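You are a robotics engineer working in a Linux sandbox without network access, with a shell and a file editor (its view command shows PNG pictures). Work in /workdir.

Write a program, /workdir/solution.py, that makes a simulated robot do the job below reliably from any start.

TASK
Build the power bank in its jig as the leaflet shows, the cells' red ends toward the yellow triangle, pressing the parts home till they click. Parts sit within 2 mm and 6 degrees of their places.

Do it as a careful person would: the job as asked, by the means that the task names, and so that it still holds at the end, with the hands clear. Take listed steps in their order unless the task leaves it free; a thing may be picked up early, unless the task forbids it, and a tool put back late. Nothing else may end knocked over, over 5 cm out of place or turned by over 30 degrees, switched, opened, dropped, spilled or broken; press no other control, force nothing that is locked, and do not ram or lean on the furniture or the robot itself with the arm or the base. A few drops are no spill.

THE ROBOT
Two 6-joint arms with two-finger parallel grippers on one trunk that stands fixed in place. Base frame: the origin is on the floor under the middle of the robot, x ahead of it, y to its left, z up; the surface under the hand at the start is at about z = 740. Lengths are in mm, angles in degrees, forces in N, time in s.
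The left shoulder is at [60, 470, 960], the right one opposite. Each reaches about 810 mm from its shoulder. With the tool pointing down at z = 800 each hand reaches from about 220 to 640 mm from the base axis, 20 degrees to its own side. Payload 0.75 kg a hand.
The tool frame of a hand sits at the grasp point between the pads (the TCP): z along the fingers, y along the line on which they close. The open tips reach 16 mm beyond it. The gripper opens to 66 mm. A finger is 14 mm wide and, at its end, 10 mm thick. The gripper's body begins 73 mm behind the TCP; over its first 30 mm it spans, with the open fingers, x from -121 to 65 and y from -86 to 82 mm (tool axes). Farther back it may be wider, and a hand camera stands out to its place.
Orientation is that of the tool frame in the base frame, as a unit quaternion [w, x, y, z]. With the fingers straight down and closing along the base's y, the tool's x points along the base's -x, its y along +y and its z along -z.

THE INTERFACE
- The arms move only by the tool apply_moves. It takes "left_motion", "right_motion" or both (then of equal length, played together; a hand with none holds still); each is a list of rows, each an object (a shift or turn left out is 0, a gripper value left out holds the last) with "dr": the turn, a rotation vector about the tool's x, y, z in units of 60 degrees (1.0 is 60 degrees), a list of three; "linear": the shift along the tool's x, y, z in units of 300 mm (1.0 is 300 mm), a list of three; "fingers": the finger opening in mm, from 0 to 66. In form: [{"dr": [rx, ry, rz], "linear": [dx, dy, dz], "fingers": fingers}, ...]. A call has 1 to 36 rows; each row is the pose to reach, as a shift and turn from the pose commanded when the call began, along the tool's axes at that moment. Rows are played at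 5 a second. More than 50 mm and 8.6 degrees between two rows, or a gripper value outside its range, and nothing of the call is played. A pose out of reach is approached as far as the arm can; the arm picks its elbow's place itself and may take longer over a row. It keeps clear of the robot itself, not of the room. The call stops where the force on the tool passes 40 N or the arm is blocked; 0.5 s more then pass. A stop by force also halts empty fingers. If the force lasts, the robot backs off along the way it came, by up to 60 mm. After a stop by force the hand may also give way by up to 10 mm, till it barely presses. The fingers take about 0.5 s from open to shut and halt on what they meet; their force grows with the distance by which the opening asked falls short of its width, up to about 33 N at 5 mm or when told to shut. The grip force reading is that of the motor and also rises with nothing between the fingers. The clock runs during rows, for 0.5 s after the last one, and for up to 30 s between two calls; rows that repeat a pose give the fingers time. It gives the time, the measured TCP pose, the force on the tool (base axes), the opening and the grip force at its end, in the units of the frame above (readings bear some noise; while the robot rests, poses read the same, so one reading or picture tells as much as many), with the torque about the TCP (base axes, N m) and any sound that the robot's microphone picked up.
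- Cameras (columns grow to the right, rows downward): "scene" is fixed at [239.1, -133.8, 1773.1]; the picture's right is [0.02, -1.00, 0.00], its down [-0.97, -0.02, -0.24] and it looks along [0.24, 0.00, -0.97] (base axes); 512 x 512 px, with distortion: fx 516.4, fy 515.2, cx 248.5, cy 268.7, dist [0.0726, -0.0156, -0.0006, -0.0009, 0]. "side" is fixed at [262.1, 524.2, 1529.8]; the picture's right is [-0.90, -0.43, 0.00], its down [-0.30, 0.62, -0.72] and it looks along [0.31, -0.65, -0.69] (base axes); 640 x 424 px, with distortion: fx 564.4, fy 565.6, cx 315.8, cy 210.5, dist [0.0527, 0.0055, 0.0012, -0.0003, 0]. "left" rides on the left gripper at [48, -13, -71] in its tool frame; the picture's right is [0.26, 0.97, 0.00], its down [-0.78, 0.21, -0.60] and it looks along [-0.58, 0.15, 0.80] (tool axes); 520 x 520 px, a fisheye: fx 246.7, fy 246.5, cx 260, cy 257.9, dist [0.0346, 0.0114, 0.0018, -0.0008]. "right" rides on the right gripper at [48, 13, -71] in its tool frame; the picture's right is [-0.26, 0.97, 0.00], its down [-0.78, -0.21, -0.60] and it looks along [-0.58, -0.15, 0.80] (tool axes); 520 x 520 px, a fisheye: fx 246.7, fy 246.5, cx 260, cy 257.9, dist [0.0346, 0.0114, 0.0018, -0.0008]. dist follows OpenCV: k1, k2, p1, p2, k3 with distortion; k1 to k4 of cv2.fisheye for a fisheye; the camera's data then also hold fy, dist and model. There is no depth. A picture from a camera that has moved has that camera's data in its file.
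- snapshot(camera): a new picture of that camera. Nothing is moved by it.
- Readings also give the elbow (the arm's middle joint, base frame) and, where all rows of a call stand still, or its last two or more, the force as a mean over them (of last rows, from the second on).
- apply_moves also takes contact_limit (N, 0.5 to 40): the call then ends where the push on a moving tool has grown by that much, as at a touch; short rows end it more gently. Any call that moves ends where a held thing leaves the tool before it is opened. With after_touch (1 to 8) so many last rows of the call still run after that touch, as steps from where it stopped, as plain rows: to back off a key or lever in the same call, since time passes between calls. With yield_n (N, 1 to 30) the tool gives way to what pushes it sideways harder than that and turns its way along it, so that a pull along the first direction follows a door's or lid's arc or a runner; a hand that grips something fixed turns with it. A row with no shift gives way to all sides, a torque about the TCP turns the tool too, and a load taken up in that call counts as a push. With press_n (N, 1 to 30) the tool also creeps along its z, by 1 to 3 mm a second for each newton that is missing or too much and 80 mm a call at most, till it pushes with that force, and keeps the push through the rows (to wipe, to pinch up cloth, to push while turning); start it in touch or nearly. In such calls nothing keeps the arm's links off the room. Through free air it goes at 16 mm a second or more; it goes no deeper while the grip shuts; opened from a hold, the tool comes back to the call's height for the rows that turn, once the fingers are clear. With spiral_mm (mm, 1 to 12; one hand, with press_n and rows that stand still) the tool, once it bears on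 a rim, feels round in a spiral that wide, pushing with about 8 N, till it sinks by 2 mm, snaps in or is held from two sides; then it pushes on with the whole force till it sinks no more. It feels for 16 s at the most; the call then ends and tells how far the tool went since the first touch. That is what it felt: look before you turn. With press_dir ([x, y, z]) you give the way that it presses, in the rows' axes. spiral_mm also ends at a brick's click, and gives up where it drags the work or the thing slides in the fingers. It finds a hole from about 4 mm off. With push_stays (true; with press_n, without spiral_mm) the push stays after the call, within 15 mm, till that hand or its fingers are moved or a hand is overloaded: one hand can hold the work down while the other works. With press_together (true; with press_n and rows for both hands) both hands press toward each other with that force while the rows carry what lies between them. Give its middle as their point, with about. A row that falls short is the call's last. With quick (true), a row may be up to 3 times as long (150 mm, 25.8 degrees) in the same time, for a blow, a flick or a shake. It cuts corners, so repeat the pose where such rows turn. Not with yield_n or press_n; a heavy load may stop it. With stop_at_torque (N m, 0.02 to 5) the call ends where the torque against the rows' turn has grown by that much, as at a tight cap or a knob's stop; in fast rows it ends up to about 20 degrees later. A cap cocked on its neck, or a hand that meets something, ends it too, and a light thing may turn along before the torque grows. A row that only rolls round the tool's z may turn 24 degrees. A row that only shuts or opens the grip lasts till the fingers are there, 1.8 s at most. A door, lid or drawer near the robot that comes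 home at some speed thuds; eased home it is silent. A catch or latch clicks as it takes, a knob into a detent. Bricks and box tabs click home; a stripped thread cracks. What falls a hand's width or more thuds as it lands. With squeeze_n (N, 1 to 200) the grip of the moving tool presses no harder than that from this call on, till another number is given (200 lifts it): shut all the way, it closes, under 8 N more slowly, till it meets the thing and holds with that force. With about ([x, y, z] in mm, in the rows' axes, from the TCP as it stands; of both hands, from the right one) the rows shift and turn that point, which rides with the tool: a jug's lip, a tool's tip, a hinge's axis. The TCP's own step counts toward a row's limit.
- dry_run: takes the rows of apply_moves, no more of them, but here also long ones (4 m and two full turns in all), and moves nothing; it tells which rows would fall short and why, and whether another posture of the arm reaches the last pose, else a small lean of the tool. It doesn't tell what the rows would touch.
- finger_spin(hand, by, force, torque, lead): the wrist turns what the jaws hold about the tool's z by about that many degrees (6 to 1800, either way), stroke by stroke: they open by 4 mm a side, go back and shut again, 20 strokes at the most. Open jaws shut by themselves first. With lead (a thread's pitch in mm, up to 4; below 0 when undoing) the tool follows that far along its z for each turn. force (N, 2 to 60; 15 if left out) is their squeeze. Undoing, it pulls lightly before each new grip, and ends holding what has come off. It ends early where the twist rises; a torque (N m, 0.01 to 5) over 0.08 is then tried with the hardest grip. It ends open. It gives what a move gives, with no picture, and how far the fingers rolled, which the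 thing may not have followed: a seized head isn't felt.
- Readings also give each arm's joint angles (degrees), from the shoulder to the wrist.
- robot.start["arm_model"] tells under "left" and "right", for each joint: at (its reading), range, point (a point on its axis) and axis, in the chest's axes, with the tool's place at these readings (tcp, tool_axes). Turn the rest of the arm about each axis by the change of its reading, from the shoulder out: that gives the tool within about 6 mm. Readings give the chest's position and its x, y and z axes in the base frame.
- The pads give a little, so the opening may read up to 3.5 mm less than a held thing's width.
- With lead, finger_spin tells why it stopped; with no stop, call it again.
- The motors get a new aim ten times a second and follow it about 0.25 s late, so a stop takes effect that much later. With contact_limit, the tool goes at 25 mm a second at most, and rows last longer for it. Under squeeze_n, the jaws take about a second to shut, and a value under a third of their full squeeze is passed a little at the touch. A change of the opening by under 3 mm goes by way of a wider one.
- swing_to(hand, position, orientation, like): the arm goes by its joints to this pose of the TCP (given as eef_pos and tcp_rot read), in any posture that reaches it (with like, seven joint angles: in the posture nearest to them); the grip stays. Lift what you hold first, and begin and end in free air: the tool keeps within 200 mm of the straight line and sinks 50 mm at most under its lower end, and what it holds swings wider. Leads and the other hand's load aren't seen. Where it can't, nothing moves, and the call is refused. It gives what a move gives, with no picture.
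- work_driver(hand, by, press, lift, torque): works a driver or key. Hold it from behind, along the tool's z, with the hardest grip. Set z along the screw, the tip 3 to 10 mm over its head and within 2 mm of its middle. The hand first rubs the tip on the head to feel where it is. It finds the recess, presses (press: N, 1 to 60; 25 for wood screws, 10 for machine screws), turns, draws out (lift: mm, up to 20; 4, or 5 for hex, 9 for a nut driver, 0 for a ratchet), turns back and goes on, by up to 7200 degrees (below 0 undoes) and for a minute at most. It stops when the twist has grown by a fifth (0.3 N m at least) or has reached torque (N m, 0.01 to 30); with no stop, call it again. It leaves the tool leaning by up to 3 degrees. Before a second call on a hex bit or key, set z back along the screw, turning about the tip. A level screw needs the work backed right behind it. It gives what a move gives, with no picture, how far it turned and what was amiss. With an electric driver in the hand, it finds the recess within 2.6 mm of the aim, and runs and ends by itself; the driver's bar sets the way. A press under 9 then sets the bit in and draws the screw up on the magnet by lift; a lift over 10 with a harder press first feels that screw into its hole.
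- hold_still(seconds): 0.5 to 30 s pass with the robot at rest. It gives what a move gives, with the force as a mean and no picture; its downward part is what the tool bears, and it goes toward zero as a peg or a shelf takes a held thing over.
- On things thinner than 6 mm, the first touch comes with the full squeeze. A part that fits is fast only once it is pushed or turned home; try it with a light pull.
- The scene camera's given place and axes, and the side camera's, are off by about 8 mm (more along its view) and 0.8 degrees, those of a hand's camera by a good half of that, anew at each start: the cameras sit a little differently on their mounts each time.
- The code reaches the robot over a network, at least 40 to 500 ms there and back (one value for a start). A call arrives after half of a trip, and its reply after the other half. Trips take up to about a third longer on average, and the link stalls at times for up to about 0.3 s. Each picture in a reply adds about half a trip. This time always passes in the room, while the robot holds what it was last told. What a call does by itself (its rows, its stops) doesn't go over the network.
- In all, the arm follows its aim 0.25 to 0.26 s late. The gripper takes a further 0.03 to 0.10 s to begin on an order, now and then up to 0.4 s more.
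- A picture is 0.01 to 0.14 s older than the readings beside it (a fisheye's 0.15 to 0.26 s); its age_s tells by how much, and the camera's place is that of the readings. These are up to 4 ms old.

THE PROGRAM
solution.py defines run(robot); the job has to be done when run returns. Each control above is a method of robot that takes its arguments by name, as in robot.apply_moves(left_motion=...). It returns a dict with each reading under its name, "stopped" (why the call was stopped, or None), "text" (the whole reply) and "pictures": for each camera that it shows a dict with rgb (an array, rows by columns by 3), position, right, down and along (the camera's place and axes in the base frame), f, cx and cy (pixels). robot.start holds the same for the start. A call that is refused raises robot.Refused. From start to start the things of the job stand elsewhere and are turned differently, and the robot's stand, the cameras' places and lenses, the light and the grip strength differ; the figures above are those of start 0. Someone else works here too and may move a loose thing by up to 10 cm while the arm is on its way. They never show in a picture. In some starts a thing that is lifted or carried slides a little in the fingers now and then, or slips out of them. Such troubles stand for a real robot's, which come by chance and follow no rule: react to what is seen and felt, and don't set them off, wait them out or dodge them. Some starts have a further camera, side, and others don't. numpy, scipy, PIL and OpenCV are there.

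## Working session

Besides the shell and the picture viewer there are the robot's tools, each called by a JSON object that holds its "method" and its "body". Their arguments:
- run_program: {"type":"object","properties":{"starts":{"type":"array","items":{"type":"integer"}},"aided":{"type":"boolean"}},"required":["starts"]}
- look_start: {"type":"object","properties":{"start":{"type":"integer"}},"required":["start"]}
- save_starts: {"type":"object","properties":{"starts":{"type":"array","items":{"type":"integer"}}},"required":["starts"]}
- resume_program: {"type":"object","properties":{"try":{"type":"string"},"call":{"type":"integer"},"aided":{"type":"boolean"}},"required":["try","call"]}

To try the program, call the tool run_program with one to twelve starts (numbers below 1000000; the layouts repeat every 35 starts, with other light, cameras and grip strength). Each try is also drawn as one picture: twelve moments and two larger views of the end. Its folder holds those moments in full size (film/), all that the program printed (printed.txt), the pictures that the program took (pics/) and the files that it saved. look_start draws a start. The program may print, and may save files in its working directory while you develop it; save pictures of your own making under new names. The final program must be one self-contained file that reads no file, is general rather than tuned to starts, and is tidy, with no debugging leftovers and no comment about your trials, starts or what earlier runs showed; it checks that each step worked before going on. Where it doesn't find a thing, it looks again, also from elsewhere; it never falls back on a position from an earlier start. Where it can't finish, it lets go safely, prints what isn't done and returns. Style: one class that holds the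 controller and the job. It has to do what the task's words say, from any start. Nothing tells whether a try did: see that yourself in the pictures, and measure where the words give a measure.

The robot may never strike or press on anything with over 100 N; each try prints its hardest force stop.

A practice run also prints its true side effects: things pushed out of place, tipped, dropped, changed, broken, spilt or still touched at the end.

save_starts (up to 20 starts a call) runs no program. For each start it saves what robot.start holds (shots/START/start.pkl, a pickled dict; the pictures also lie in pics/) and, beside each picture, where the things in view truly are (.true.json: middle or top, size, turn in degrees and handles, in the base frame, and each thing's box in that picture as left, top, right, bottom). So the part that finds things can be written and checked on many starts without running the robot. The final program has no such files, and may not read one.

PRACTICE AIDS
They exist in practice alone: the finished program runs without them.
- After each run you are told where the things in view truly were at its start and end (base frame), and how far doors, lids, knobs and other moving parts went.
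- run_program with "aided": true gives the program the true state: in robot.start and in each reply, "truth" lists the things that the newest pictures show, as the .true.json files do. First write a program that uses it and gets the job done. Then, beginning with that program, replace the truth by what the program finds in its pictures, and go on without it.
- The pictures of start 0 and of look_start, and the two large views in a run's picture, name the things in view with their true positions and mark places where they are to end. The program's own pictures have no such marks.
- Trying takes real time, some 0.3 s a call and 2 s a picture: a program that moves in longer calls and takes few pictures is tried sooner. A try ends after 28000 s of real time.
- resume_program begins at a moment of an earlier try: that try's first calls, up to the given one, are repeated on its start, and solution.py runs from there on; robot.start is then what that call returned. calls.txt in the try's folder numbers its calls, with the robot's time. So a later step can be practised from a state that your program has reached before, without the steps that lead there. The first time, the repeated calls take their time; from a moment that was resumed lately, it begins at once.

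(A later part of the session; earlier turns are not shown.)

```bash
cd /workdir; cat src/a_head.py src/c_models.py src/h_control.py
```

```text
"""Builds the power bank in its jig.

Every part is described by a few convex solids. Their edges are fitted to the
pictures of the hand cameras, which gives the place of a part, its seat in the
fingers and the place of the jig. The same fits calibrate the arms. The joints'
friction is compensated in joint space.

Lengths are in mm; poses are 4 x 4 matrices; angles are in radians unless a
function says otherwise.
"""
from contextlib import suppress
from itertools import product
from types import SimpleNamespace as Record

import cv2
import numpy as np
from scipy.optimize import linprog
from scipy.spatial import ConvexHull

cv2.setNumThreads(1)

DEG = np.pi / 180
UP = np.array([0.0, 0.0, 1.0])
TABLE = 740.0


# ---------------------------------------------------------------- rigid poses

def shift(x=0.0, y=0.0, z=0.0):
    pose = np.eye(4)
    pose[:3, 3] = x, y, z
    return pose


def twist(step):
    """The pose that turns by the rotation vector step[3:] and shifts by step[:3]."""
    pose = shift(*step[:3])
    pose[:3, :3] = cv2.Rodrigues(np.array(step[3:], float))[0]
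    return pose


def turn(x=0.0, y=0.0, z=0.0):
    """The pose that turns by a rotation vector given in degrees."""
    return twist([0, 0, 0, x * DEG, y * DEG, z * DEG])


def untwist(pose):
    rot = pose[:3, :3]
    axis = np.array([rot[2, 1] - rot[1, 2], rot[0, 2] - rot[2, 0], rot[1, 0] - rot[0, 1]]) / 2
    sine, cosine = np.linalg.norm(axis), (np.trace(rot) - 1) / 2
    if cosine < -0.99:
        return np.r_[pose[:3, 3], cv2.Rodrigues(rot)[0].ravel()]
    return np.r_[pose[:3, 3], axis * np.arctan2(sine, cosine) / max(sine, 1e-12)]


def inverse(pose):
    result = np.eye(4)
    result[:3, :3] = pose[:3, :3].T
    result[:3, 3] = -pose[:3, :3].T @ pose[:3, 3]
    return result


def apply(pose, points):
    return np.asarray(points, float) @ pose[:3, :3].T + pose[:3, 3]


def unit(vectors):
    return vectors / np.maximum(np.linalg.norm(vectors, axis=-1, keepdims=True), 1e-12)


def heading(pose):
    """The direction of a pose's x axis on the table, in degrees."""
    return np.arctan2(pose[1, 0], pose[0, 0]) / DEG


def spun(pose, yaw):
    """A pose turned about the vertical through its origin by yaw degrees."""
    return shift(*pose[:3, 3]) @ turn(z=yaw) @ shift(*-pose[:3, 3]) @ pose


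def spread(*sigmas):
    """Standard deviations of three shifts in mm and three turns in degrees."""
    return np.array(sigmas, float) * [1, 1, 1, DEG, DEG, DEG]


# --------------------------------------------------------------------- models
# A part's origin is its middle; built in, its x axis points to the jig's triangle.

WOOD, BLUE, ORANGE, RUST = (205, 165, 115), (85, 125, 155), (190, 100, 55), (150, 75, 45)
SLATE, GREY, WHITE, BLACK = (72, 78, 88), (92, 93, 95), (215, 210, 198), (42, 41, 42)
YELLOW, GREEN, RED, NAVY = (205, 170, 35), (70, 135, 70), (200, 40, 35), (40, 65, 130)
SILVER, SKY, PAPER = (175, 175, 178), (140, 170, 190), (195, 190, 178)


def part_shape(height, *groups):
    """A shape whose solids are given from its underside up."""
    return shape(*[(colour, *[solid - (0, 0, height / 2) for solid in solids]) for colour, *solids in groups])


def jig_shape():
    end = np.vstack([box(88.4, 94.4, 12.4, 30.4, 12.5, 23.7), box(90.25, 94.4, 12.4, 30.4, 26.5, 26.5)[::2]])
    side = np.vstack([box(76.4, 88.4, 24.4, 30.4, 12.5, 23.7), box(76.4, 88.4, 26.25, 30.4, 26.5, 26.5)[::2]])
    triangle = np.array([(x, y, z) for x, y in ((96, 12), (96, -12), (112.9, 0)) for z in (12.5, 25.4)])
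    return shape((SLATE, slab(226.6, 82.8, 0, 12.5)), (GREY, slab(167.6, 31.6, 12.5, 19.4)),
                 (WHITE, *mirrored(end, 0, 1), *mirrored(side, 0, 1)), (YELLOW, triangle))


def cradles_shape():
    rails = [slab(39, 1.4, 5, 9) + (x, y + side, 0) for x, y, side in product((-8, -106), (-48, -107.5), (-10, 10))]
    rails += [slab(1.4, 20.5, 5, 9) + (x + side, -107, 0) for x, side in product((120.5, 67), (-4.8, 4.8))]
    stands = [slab(length, width, 5, 13) + (x, y, 0) for x, y, length, width in (
        (-52, 108, 150, 30), (-52, 28, 150, 30), (100, 108, 12, 24), (100, 50, 7, 12), (100, -40, 9, 14))]
    return shape((SLATE, *rails, *stands))


def lower_shell_shape():
    ribs = [box(x0, x1, -20.6, 20.6, 2, 11.7)
            for x0, x1 in ((-81.55, -80.4), (-57.95, -56.1), (9.95, 12.36), (78.5, 81.46))]
    signs = [sign + (x, 0, 0) for x in (0, 68.5)
             for mark in (box(-48, -45, 6, 16, 2, 2.05), box(-1, 2, 6, 16, 2, 2.05), box(-4.5, 5.5, 9.5, 12.5, 2, 2.05))
             for sign in mirrored(mark, 1)]
    return part_shape(
        13.4, (RUST, slab(175.8, 45.2, 0, 2), *mirrored(box(-80.4, -57.95, 13, 20.6, 2, 7.7), 1)),
        (ORANGE, *mirrored(box(-87.9, 87.9, 22.6, 23.9, 0, 11.2), 1), *mirrored(box(-80, 80, 20.6, 21.8, 2, 13.4), 1),
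         *mirrored(box(86.4, 87.9, 17.5, 22.6, 2, 11.2), 0, 1), *ribs, box(-56.1, 78.5, -1.45, 1.45, 2, 11.1)),
        (BLACK, *signs))


def upper_shell_shape():
    roof = [box(*extent, 8.8, 10.8) for extent in (
        (-87.9, -75.5, -23.9, 23.9), (-62.8, 87.9, -23.9, 23.9), (-75.5, -62.8, 17.2, 23.9),
        (-75.5, -62.8, -7, -3.5), (-75.5, -62.8, -23.9, -17), (-75.5, -74.3, -17, -7), (-64.1, -62.8, -17, -7))]
    return part_shape(10.8, (ORANGE, *roof, *mirrored(box(-87.9, 87.9, 22.4, 23.9, 0, 8.8), 1),
                             *mirrored(box(86.4, 87.9, 17.4, 22.4, 0, 8.8), 0, 1)))


def panel_shape(colour, *marks):
    return part_shape(18.6, (colour, slab(6, 33.9, 0, 18.6), slab(1.6, 38.7, 0, 18.6)), *marks)


def finger_shapes(side):
    """The wedge of a finger and the bulk behind it, with the tip on the closing plane."""
    wedge = np.vstack([box(-5, 5, 0, 1.5, 16, 16)[::2], box(-22.7, 14.85, 4.9, 23.6, -34, -34)[::2]])
    bulk = [box(-26, 17, 4.9, 27.5, -75, -34), rod((9.5, 5), (9.5, 27.5), axis=1, at=(15.5, 0, -49))]
    return [shape((BLACK, *[solid * (1, side, 1) + (4, 0, 0) for solid in solids])) for solids in ([wedge], bulk)]


FINGERS = {side: finger_shapes(side) for side in (1, -1)}
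DESK = shape((WOOD, box(100, 1300, -1500, 1500, TABLE - 40, TABLE)))
BACKDROP = shape(((150, 145, 135), box(-3000, 3000, -3000, 3000, 100, 200)))
JIG = jig_shape()
TRAY = shape((BLUE, slab(299.2, 279.2, 0, 5, 8)))
CRADLES = cradles_shape()
LOWER_SHELL = lower_shell_shape()
UPPER_SHELL = upper_shell_shape()
CELL = shape((GREEN, rod((8.75, -32.3), (8.75, 25), axis=0)), (RED, rod((8.75, 25), (8.75, 32.3), axis=0)),
             (WOOD, rod((4.3, 32.3), (4.3, 32.35), axis=0), rod((8.7, -32.35), (8.7, -32.3), axis=0)))
CHARGE_BOARD = part_shape(
    5, (NAVY, slab(22, 40, 0, 1.6)), (SILVER, rod((2.2, 1.6), (2.2, 5), at=(0, -12, 0))),
    (BLACK, *mirrored(box(6.1, 7.15, -4.3, 18, 1.6, 1.9), 0), box(-7.15, 7.15, -4.3, -3.2, 1.6, 1.9),
     box(-7.15, 7.15, 16.9, 18, 1.6, 1.9)))
BUTTON = part_shape(15, (BLACK, rod((4.5, 0), (4.5, 14.2), (3.8, 15))))
INDICATOR = part_shape(9.6, (WHITE, slab(12, 20, 0, 9)), (BLACK, slab(10.2, 18.1, 9, 9.05)),
                       (SKY, *[box(-3.6, 3.6, y - 1.5, y + 1.5, 9.05, 9.1) for y in (-6.3, -2.1, 2.1, 6.3)]))
TORCH_PANEL = panel_shape(WHITE, (YELLOW, *[box(3, 3.1, y - 3, y + 3, 6.3, 12.3) for y in (-10, 0, 10)]))
PORT_PANEL = panel_shape(BLACK, (SILVER, box(-3.1, -3, 0, 14.2, 5.6, 12.6), box(-3.1, -3, -13.4, -3.6, 6.9, 11.3)),
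                         (NAVY, box(-3.15, -3.1, 1.2, 13, 6.8, 11.4)), (BLACK, box(-3.15, -3.1, -12.2, -4.8, 8.1, 10.1)))
WINDOW = part_shape(3, (BLACK, slab(17, 25, 1.8, 3, 2), slab(12, 20, 0, 1.8)))


# ------------------------------------------------------------ controller and job

CALIBRATION_SPREAD = np.r_[1.5, 2, 2, 2.5, 2.5, 2.5, 1, 1, 1, 4, 4, 4, 0.6, 0.6, 0.6]
CRUISE = 835.0
DETOUR_COST = 4.0
SURE_MATCH, GOOD_MATCH, POOR_MATCH = 0.65, 0.52, 0.35
NOTHING = Record(merit=-np.inf, score=0.0, pose=None)

# Where each arm takes the pictures that calibrate it: offsets from the jig or the parts board, and a yaw.
LEFT_STOPS = ((0, -20, 170, 0), (-60, 0, 90, -90), (0, 20, 80, -170), (-80, -60, 130, 70), (40, 0, 80, 0), (-50, 0, 70, -30))
RIGHT_STOPS = ((-40, -40, 190, 0), (-100, -100, 100, 90), (80, -120, 100, 170), (-100, 60, 130, -70), (60, -60, 90, 0),
               (-120, -120, 80, 30))


def cheapest_route(taking, leaving):
    """The cost and the steps of the cheapest way from place 0 to place 1.

    The arguments hold a cost for each place and each way to hold. A step tells whether
    the part is left or taken, at which place, and in which way.
    """
    rest = np.where(np.arange(len(taking)) == 1, 0, np.inf)
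    for _ in range(4):
        onward = (leaving + rest[:, None]).min(0) + DETOUR_COST
        rest = (taking + onward).min(1)
        rest[1] = 0
    steps, place = [], 0
    while place != 1 and np.isfinite(rest[place]):
        way = (taking[place] + onward).argmin()
        goal = (leaving[:, way] + rest).argmin()
        steps, place = steps + [(0, place, way), (1, goal, way)], goal
    return rest[0], steps


class Mishap(Exception):
    """A step did not go as planned."""


class PowerBankBuilder:
    """Drives the two arms and does the job."""

    def __init__(self, robot):
        self.robot = robot
        self.left, self.right = self.arms = [self.new_arm("left", 1, 0), self.new_arm("right", -1, 15)]
        self.jig = Record(name="jig", model=JIG, pose=None, slots=slice(30, 33))
        self.tray = Record(name="parts board", model=TRAY, pose=None, slots=slice(33, 36))
        self.state = np.zeros(36)
        self.covariance = np.diag(np.r_[CALIBRATION_SPREAD, CALIBRATION_SPREAD, 20, 20, 3, 20, 20, 3] ** 2)
        self.parts = [Record(name=name, kind=KINDS[name], model=KINDS[name].model, seat=shift(*place), pose=None,
                             last_seen=None, done=False, in_hand=None, grip=None) for name, *place in STEPS]
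        self.obstacles, self.tried, self.first_tones = [], [], {}
        self.calibrated = self.clicked = False
        self.note(robot.start)

    def new_arm(self, name, side, first_slot):
        start = self.robot.start
        shoulder = np.round(np.add(start["arm_model"][name]["point"][1], start["chest position"]))
        return Record(name=name, side=side, shoulder=shoulder, slots=slice(first_slot, first_slot + 15),
                      command=read_pose(start, name), joints=None, gap=66.0, force=None, held=None, parked=False,
                      lead=np.zeros(6), bias=np.zeros(6))

    # ------------------------------------------------------------------ motion

    def note(self, reply):
        """Takes over the readings of a reply. A part clicks home with a snap and comes out again with a pop."""
        heard = str(reply.get("heard"))
        if "snap" in heard or "pop" in heard:
            self.clicked = heard.rfind("snap") > heard.rfind("pop")
        for arm in self.arms:
            if arm.name + "_eef_pos" in reply:
                arm.joints = joint_angles(arm.shoulder, read_pose(reply, arm.name))
                arm.gap, arm.force = reply[arm.name + "_finger_gap"], np.array(reply[arm.name + "_force"])
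        return reply

    def hand(self, arm, joints=None, state=None):
        """Where the tool truly is."""
        joints = arm.joints if joints is None else joints
        calibration = (self.state if state is None else state)[arm.slots]
        return tool_pose(arm.shoulder, joints + joint_errors(calibration, joints))

    def holder(self, part):
        return next((arm for arm in self.arms if arm.held is part), None)

    def solve(self, arm, pose):
        """The motor angles that truly bring the tool to a pose."""
        links = joint_angles(arm.shoulder, pose)
        calibration = self.state[arm.slots]
        return links - joint_errors(calibration, links - joint_errors(calibration, links))

    def reaches(self, arm, pose):
        return within_reach(self.solve(arm, pose))

    def aim(self, arm, joints):
        """The command under which the motors come to rest at these angles."""
        return joints + droop(joints) + FRICTION * arm.lead + arm.bias

    def synchronise(self, arm):
        """Gives the arm an absolute command, from which the relative ones are reckoned."""
        arm.lead, arm.bias = np.zeros(6), np.zeros(6)
        arm.command = tool_pose(arm.shoulder, self.aim(arm, arm.joints))
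        try:
            self.note(self.robot.swing_to(hand=arm.name, position=arm.command[:3, 3].tolist(),
                                          orientation=quaternion(arm.command)))
        except self.robot.Refused:
            pass

    def play(self, arm, aims, gap=None, **options):
        """Commands the motors through a list of joint angles."""
        path = [arm.command]
        for aim in aims:
            last = path[-1]
            step = untwist(inverse(last) @ tool_pose(arm.shoulder, aim))
            count = int(max(np.linalg.norm(step[:3]) / 46, np.linalg.norm(step[3:]) / DEG / 8)) + 1
            path += [last @ twist(step * (index + 1) / count) for index in range(count)]
        for begin in range(1, len(path), 20):
            poses = path[begin:begin + 20]
            steps = [untwist(inverse(arm.command) @ pose) for pose in poses]
            rows = [dict(linear=(step[:3] / 300).tolist(), dr=(step[3:] / DEG / 60).tolist()) for step in steps]
            if gap is not None:
                rows = [dict(row, fingers=float(gap)) for row in rows]
            reply = self.note(self.robot.apply_moves(**{arm.name + "_motion": rows}, **options))
            arm.command = poses[-1]
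            if reply["stopped"]:
                arm.command = read_pose(reply, arm.name)
                raise Mishap(f"the {arm.name} arm was stopped: {reply['stopped']}")

    def glide(self, arm, path, gap=None, free=True, holds=1):
        """Follows joint angles, leading each motor by its friction; in free air it learns what is missing."""
        aims, last = [], arm.joints
        for joints in path:
            arm.lead = np.clip(arm.lead + (joints - last) / 0.005, -1, 1)
            aims.append(self.aim(arm, joints))
            last = joints
        self.play(arm, aims + aims[-1:] * holds, gap)
        if free:
            arm.bias = arm.bias + 0.45 * np.clip(last - arm.joints, -3, 3)
            if np.abs(arm.bias).max() > 1.8:
                self.synchronise(arm)

    def line(self, arm, start, goal, stride):
        """Joint angles along which the tool goes straight, while its roll joint turns evenly."""
        first, last = self.hand(arm, start), self.hand(arm, goal)
        lean = np.arccos(np.clip(first[:3, 2] @ last[:3, 2], -1, 1)) / DEG
        swing = np.abs(goal - start)[[0, 3, 5]].sum() + lean
        count = int(np.ceil(max(np.linalg.norm((last - first)[:3, 3]) / stride, swing / 6.5, 1)))
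        path = []
        for share in np.arange(1, count + 1) / count:
            pose = self.hand(arm, start + share * (goal - start))
            pose[:3, 3] = (first + share * (last - first))[:3, 3]
            joints = self.solve(arm, pose)
            path.append(joints if joints[2] > min(start[2], goal[2]) - 3 else start + share * (goal - start))
        return path

    def move(self, arm, *poses, stride=35.0, gap=None, free=True):
        path, start = [], arm.joints
        for pose in poses:
            path += self.line(arm, start, self.solve(arm, pose), stride)
            start = path[-1]
        self.glide(arm, path, gap, free, holds=2)

    def swing_in(self, arm, pose, point, rise=5.0, free=True):
        """Comes down on a pose slowly, rocking about a point of the tool so that no joint sticks."""
        pivot = shift(*apply(pose, point)) @ turn(z=self.solve(arm, pose)[0])
        start = self.solve(arm, shift(z=rise) @ pivot @ turn(x=1.1, y=-1.1) @ inverse(pivot) @ pose)
        path = self.line(arm, arm.joints, start, 3.0) + self.line(arm, start, self.solve(arm, pose), rise / 7.5)
        self.glide(arm, path, free=free, holds=3)

    def miss(self, arm, pose, point):
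        """How far a point of the tool is from where a pose has it."""
        return apply(self.hand(arm), point) - apply(pose, point)

    def settle(self, arm, pose, point, tolerance, tries=6):
        """Swings in until a point of the tool is in its place; tells how far off it is left."""
        for _ in range(tries):
            if self.clicked or np.linalg.norm(self.miss(arm, pose, point) * (1, 1, 0.6)) < tolerance:
                break
            self.swing_in(arm, pose, point)
            tolerance *= 1.15
        return np.linalg.norm(self.miss(arm, pose, point))

    def above(self, arm, pose):
        """A pose at cruising height over another, drawn in toward the shoulder as far as needed."""
        inward = unit((arm.shoulder - pose[:3, 3]) * (1, 1, 0))
        for step in range(0, 120, 10):
            raised = shift(*(step * inward + UP * max(CRUISE - pose[2, 3], 0))) @ pose
            if self.reaches(arm, raised):
                break
        return raised

    def way_out(self, arm, pose):
        """The poses that lead up from a pose, and back from the leaflets to where the hand can turn."""
        raised = self.above(arm, pose)
        limit = min([thing.model.low[0] - 100 for thing in self.obstacles if thing.model.high[2] > CRUISE], default=np.inf)
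        drawn = shift(min(limit - raised[0, 3], 0)) @ raised
        return [raised, drawn] if raised[0, 3] > limit + 5 and self.reaches(arm, drawn) else [raised]

    def travel(self, arm, pose, gap=None):
        """Goes up, across and down to a pose."""
        here = self.hand(arm)
        if np.hypot(*(pose - here)[:2, 3]) < 15 and np.linalg.norm(untwist(inverse(here) @ pose)[3:]) < 10 * DEG:
            self.move(arm, pose, stride=12, gap=gap)
        else:
            self.move(arm, *self.way_out(arm, here), *self.way_out(arm, pose)[::-1], pose, stride=30, gap=gap)

    def park(self, arm):
        if not arm.parked:
            self.travel(arm, shift(300, arm.side * 600, 900) @ DOWN)
            arm.parked = True

    def take_turn(self, arm):
        """Gets the other arm out of the way."""
        self.park(self.right if arm is self.left else self.left)
        arm.parked = False

    def set_gap(self, arm, gap, **options):
        self.play(arm, [joint_angles(arm.shoulder, arm.command)] * 3, gap, **options)

    def push(self, arm, pose, point, force):
        """Bears down with a point of the tool, which is kept over the place that a pose gives it."""
        joints = self.solve(arm, shift(z=self.miss(arm, pose, point)[2]) @ pose)
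        heights = np.array([apply(self.hand(arm, joints + step), point)[2] for step in np.eye(7, 6) * 0.01])
        wind = (heights[6] - heights[:6]) * force / (0.01 * DEG) / STIFFNESS
        arm.lead = np.clip(wind / 0.1, -1, 1)
        start, goal = joint_angles(arm.shoulder, arm.command), self.aim(arm, joints) + wind
        self.play(arm, [start + (goal - start) * share for share in (0.3, 0.6, 0.8, 1, 1, 1)])

    def relax(self, arm):
        arm.lead = np.zeros(6)
        self.play(arm, [self.aim(arm, arm.joints)])
```

```bash
cd /workdir; cat src/k_job.py src/l_run.py
```

```text
    # ---------------------------------------------------------------- handling

    def refit(self, part, views, sigma, search=0.0):
        """Corrects a part's pose by pictures; tells how well it matches them."""
        found = fit(views, [body(part.model, part.pose)], self.scenery(part), shift(*part.pose[:3, 3]), sigma, search,
                    (8, 5, 3, 2) if search else (5, 3, 2))
        if found.score > POOR_MATCH:
            part.pose = found.motion @ part.pose
        return found.score

    def track(self, part, views, sigma, search=0.0):
        """Makes sure that a loose part lies about where it is thought to."""
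        part.last_seen = part.pose
        for view in views:
            self.aim_view(view)
        score = self.refit(part, views, sigma, search)
        if score < SURE_MATCH:
            found = self.locate(part, views, part.pose)
            if found.score > max(score + 0.1, POOR_MATCH) and not same_room(part.model, found.pose, part.pose):
                part.pose, score = found.pose, 0
        if score < POOR_MATCH:
            self.lose(part)
            raise Mishap(f"the {part.name} is not where it was")
        if part.model is CELL:
            part.pose = red_end_first(views, part.pose)

    def refit_held(self, arm, view):
        """Corrects the place of a part in the fingers; tells whether it has slid far from its grip."""
        part, tool = arm.held, self.hand(arm)
        group, others, handle = [body(part.model, part.pose)], self.scenery(part), tool @ shift(*part.grip.touch)
        best = fit([view], group, others, handle, spread(0.7, 0.2, 0.5, 0.4, 1.5, 0.6), 0, (5, 3, 2))
        if best.score < SURE_MATCH:
            starts = np.vstack([np.diag(spread(4, 0, 3, 0, 10, 0))[[0, 2, 4]] * sign for sign in (1, -1, 2, -2)])
            trials = [fit([view], group, others, handle, spread(6, 0.4, 4, 1.5, 15, 3), 0, (7, 4, 3, 2), start) for start in starts]
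            other = max(trials, key=lambda trial: (trial.score - 0.3) * trial.count)
            best = other if other.score > best.score + 0.12 else best
        if best.score > POOR_MATCH:
            part.pose = best.motion @ part.pose
            part.in_hand = inverse(tool) @ part.pose
        slide = untwist(shift(*-part.grip.touch) @ part.in_hand @ part.grip.pose @ shift(*part.grip.touch))
        slid = np.linalg.norm(slide[:3]) > 3 or np.linalg.norm(slide[3:]) > 7 * DEG
        if slid:
            part.grip = Record(**dict(vars(part.grip), pose=inverse(part.in_hand)))
        return slid

    def seat_of(self, part):
        """Where a part belongs."""
        shell = self.parts[0]
        if part is shell or not shell.done:
            return self.jig.pose @ shift(z=BED) @ part.seat
        return shell.pose @ inverse(shell.seat) @ part.seat

    def refit_assembly(self, view, point):
        """Corrects the pose of the jig, as seen near a point, and that of what is built so far in it."""
        built = [part for part in self.parts if part.done]
        for things, sigma in (([self.jig] + built, spread(1, 1, 1, 0.3, 0.3, 0.3)), (built, spread(0.2, 0.2, 0.01, 0.01, 0.01, 0.1))):
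            if things:
                found = fit([view], [body(thing.model, thing.pose) for thing in things], self.scenery(*things), shift(*point),
                            sigma, 0, (4, 3, 2), rigid=things is not built)
                for thing in things:
                    thing.pose = found.motion @ thing.pose if found.score > POOR_MATCH else thing.pose

    def close_on(self, part, hold):
        """Brings the fingers around a part and shuts them; does nothing more if the part has moved."""
        arm, grip = hold.arm, hold.grip
        twin, planned, views = inverse(part.pose) @ hold.pose, part.pose, []
        self.take_turn(arm)
        for height, gap, sigma, search in ((40, max(hold.gap, 50), spread(4, 4, 1, 2, 2, 5), 6),
                                           (14, hold.gap, spread(1.5, 1.5, 0.7, 1, 1, 2), 0)):
            self.travel(arm, shift(z=height) @ part.pose @ twin @ grip.pose, gap)
            views.append(self.look(arm))
            self.track(part, views, keeping_level(part.pose, sigma), search)
            twin = min(part.kind.twins @ twin, key=lambda turned: np.abs((part.pose @ turned - hold.pose)[:3, :3]).sum())
            if max(apart(part.kind, part.pose, planned)) > 7 or not self.reaches(arm, shift(z=14) @ part.pose @ twin @ grip.pose):
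                return False
        part.pose = part.pose @ twin
        self.tried.append((arm, part.pose @ grip.pose))
        if self.settle(arm, part.pose @ grip.pose, grip.touch, 0.7) > 3:
            self.lose(part)
            raise Mishap(f"the fingers do not get around the {part.name}")
        self.set_gap(arm, 0, squeeze_n=15)
        return True

    def pick(self, part, hold):
        """Takes a part and lifts it; tells whether it is held as planned."""
        arm, grip = hold.arm, hold.grip
        if not self.close_on(part, hold):
            return False
        if abs(arm.gap - grip.width + 0.8) > 2.5:
            self.set_gap(arm, hold.gap)
            self.lose(part)
            raise Mishap(f"the fingers missed the {part.name}")
        contact = shift(*grip.touch)
        slip = untwist(inverse(self.hand(arm) @ contact) @ part.pose @ grip.pose @ contact) * (1, 0, 1, 0, 1, 0)
        arm.held, part.grip = part, grip
        part.in_hand = contact @ twist(slip) @ inverse(grip.pose @ contact)
        self.move(arm, shift(z=25) @ self.hand(arm), stride=6)
        return not self.refit_held(arm, self.look(arm))

    def release(self, arm, gap):
        """Opens the fingers a little, draws them up and opens them wide."""
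        if arm.held:
            arm.held.pose, arm.held = self.hand(arm) @ arm.held.in_hand, None
        self.set_gap(arm, gap)
        self.move(arm, shift(z=28) @ self.hand(arm), stride=5)
        self.set_gap(arm, 60)

    def set_down(self, part, hold):
        arm, tilted = hold.arm, abs(part.pose[2, 2] - hold.place[2, 2]) > 0.5
        self.travel(arm, shift(z=14) @ hold.pose @ inverse(part.in_hand))
        if self.refit_held(arm, self.look(arm)):
            return
        goal = hold.pose @ inverse(part.in_hand)
        self.move(arm, shift(z=5) @ goal, stride=2)
        self.move(arm, shift(z=-1.2) @ goal, stride=1, free=False)
        if self.miss(arm, goal, hold.grip.touch)[2] > 1:
            self.move(arm, shift(z=-3) @ goal, stride=1, free=False)
        if self.miss(arm, goal, hold.grip.touch)[2] > 5:
            self.tried.append((arm, goal))
            raise Mishap(f"the {part.name} cannot be set down")
        self.release(arm, hold.gap)
        part.pose = shift(*(part.pose - hold.pose)[:2, 3]) @ hold.place
        if tilted:
            self.lose(part)
        else:
            self.track(part, [self.look(arm)], spread(3, 3, 0.5, 0.2, 0.2, 5), 5)

    def insert(self, part, hold):
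        arm, touch = hold.arm, hold.grip.touch
        twin = inverse(self.seat_of(part)) @ hold.pose
        foot = apply(self.seat_of(part), skin(part.model.corners, 2))
        low = max(hold.rise, part.kind.rest)
        entry = max(overlap(relief_of(self.scenery(part))[1:2], foot)[0] + 1.5, low, part.kind.rest + 2.5)

        def goal(height):
            return shift(z=height) @ self.seat_of(part) @ twin @ inverse(part.in_hand)

        for height in (entry + 14, entry + 3):
            self.travel(arm, goal(height))
            view = self.look(arm)
            if self.refit_held(arm, view):
                return
            self.refit_assembly(view, self.seat_of(part)[:3, 3])
        self.tried.append((arm, goal(0)))
        self.settle(arm, goal(entry), touch, 0.45)
        if not self.clicked:
            self.move(arm, goal(low - 0.8), stride=0.8, free=False)
        if not self.clicked and self.miss(arm, goal(low), touch)[2] > 3.5 and self.doubt(arm, goal(0)) < 9:
            raise Mishap(f"the {part.name} does not go in")
        self.release(arm, hold.gap)
        if not self.clicked:
            view = self.look(arm)
            self.refit_assembly(view, self.seat_of(part)[:3, 3])
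            part.pose = shift(z=part.kind.rest) @ self.seat_of(part)
            self.track(part, [view], spread(1, 1, 1.5, 1, 1, 2))

    def roll_free(self, part):
        """Rolls a cell away from what it lies against, under the fingertips; tells whether there was a way."""
        relief, options = relief_of(self.scenery(part)), []
        for side in (1, -1):
            ways = [way for x in (0, 10, -10) for way in grips(0, 90, (x, -5 * side, 9), 0, pitches=(0,))]
            rolled = part.pose @ shift(y=10 * side)
            if overlap(relief[:1], apply(rolled, skin(box(-30, 30, -4, 4, -8, 0), 2)))[0] < 1:
                touch = self.fingertip(ways, part.pose, relief)
                options.append((touch.cost + self.effort(part, rolled, relief), touch, 20 * side * part.pose[:3, 1]))
        cost, touch, stroke = min(options, key=lambda option: option[0], default=(np.inf, None, None))
        if cost > 100:
            return False
        self.reach_down(touch, -2)
        self.move(touch.arm, shift(*stroke) @ shift(z=-2) @ touch.pose, stride=1.5, free=False)
        self.release(touch.arm, 0)
        self.lose(part)
        return True

    def carry(self, part):
        """Makes the next move with a part: to its seat, to a better spot, or only so that it can be taken."""
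        holds = self.plan(part)
        if not holds and self.holder(part):
            self.put_aside(self.holder(part))
        elif not holds:
            if part.model is not CELL or not self.roll_free(part):
                hold = self.turning_hold(part)
                if self.close_on(part, hold):
                    self.release(hold.arm, hold.gap)
                    self.lose(part)
        elif self.holder(part) or self.pick(part, holds[0]):
            (self.insert if holds[1].seating else self.set_down)(part, holds[1])

    def put_aside(self, arm):
        """Lowers a held part onto free ground, turned as it is, and lets it go."""
        part = arm.held
        relief = relief_of(self.scenery(part))
        for spot in self.free_spots(part, relief, FLAT[:1]):
            pose = standing(part.model, shift(*(spot - part.pose)[:2, 3]) @ part.pose, height_at(relief[0], spot[:3, 3]))
            tool = pose @ inverse(part.in_hand)
            tool = shift(z=max(finger_overlap(relief, tool, arm.gap)[1], hand_overlap(relief, tool), 0)) @ tool
            if self.reaches(arm, tool):
                self.travel(arm, shift(z=10) @ tool)
                self.move(arm, tool, stride=2, free=False)
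                break
        self.release(arm, min(arm.gap + 8, 66))
        self.lose(part)

    def reach_down(self, touch, height):
        """Brings shut fingers straight down to a height over the pose of a touch."""
        self.take_turn(touch.arm)
        self.travel(touch.arm, shift(z=height + 15) @ touch.pose, 0)
        self.settle(touch.arm, shift(z=height + 5) @ touch.pose, touch.touch, 0.8)
        self.move(touch.arm, shift(z=height) @ touch.pose, stride=1, free=False)

    def press(self, part):
        """Presses on a part that lies in its seat, harder and harder, till it clicks."""
        ways = [way for yaw in (0, 45, 90, 135) for way in grips(0, yaw, part.kind.press, 0, corner=1)]
        seat = self.seat_of(part)
        touch = self.fingertip(ways, seat, relief_of(self.scenery(part)))
        if np.isinf(touch.cost):
            raise Mishap(f"the {part.name} cannot be pressed")
        height, aim = np.clip((part.pose - seat)[2, 3], part.kind.rest, 12) - 1, touch.pose
        self.tried.append((touch.arm, touch.pose))
        self.lose(part)
        self.reach_down(touch, height)
        for force in range(4, part.kind.force + 1, 4):
            miss = self.miss(touch.arm, touch.pose, touch.touch)
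            if self.clicked or miss[2] < -8:
                break
            aim = shift(*(-0.5 * miss[:2])) @ aim
            self.push(touch.arm, aim, touch.touch, force)
        self.move(touch.arm, shift(z=28) @ touch.pose, stride=5)

    # ----------------------------------------------------------------- the job

    def recover(self):
        """Draws the hands up after a mishap and notes what they no longer hold."""
        for arm in self.arms:
            if arm.held and arm.gap < arm.held.grip.width - 3.5:
                arm.held.pose = self.hand(arm) @ arm.held.in_hand
                self.lose(arm.held)
                arm.held = None
            if not arm.parked:
                with suppress(Mishap):
                    self.play(arm, [joint_angles(arm.shoulder, self.above(arm, arm.command))])
                self.synchronise(arm)

    def lies_in_seat(self, part):
        aside, above = apart(part.kind, part.pose, self.seat_of(part))
        return not self.holder(part) and (aside < 4 and above < 16 if part.kind.press else aside < 2 and above < 2)

    def build_in(self, part):
        """Brings a part to its seat and presses it home, whatever happens on the way."""
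        presses, mishaps, trouble = 0, 0, "it does not go home"
        self.clicked, self.tried = False, []
        self.choose_among_equals(part)
        for _ in range(14):
            try:
                if mishaps >= 2 and not self.holder(part):
                    mishaps = 0
                    self.take_stock()
                if part.pose is None:
                    self.find(part)
                if not self.lies_in_seat(part) or presses == 2:
                    presses = 0
                    self.carry(part)
                elif not part.kind.press:
                    part.pose = self.bedded(part)
                    return
                else:
                    presses += 1
                    self.press(part)
            except Mishap as mishap:
                mishaps, trouble = mishaps + 1, mishap
                self.recover()
            if self.clicked and not self.holder(part):
                part.pose = self.seat_of(part)
                return
        raise Mishap(f"the {part.name} is not built in: {trouble}")

    def bedded(self, shell):
        """The pose of the lower shell, taken to lie flat in the jig."""
        seat = self.seat_of(shell)
        return seat @ twist(untwist(inverse(seat) @ shell.pose) * (1, 1, 0, 0, 0, 1))

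    def finish(self):
        """Lets go of whatever is held and takes the hands away."""
        self.recover()
        for arm in self.arms:
            with suppress(Mishap):
                if arm.held:
                    self.put_aside(arm)
            with suppress(Mishap):
                self.park(arm)

    def run(self):
        try:
            self.prepare()
            self.take_stock()
            for part in self.parts:
                self.build_in(part)
                part.done = True
        except (Mishap, self.robot.Refused) as mishap:
            print(f"Stopped: {mishap}.")
        self.finish()
        missing = [part.name for part in self.parts if not part.done]
        print("Not built in: " + ", ".join(missing) + "." if missing else "The power bank is built.")


def run(robot):
    PowerBankBuilder(robot).run()
```

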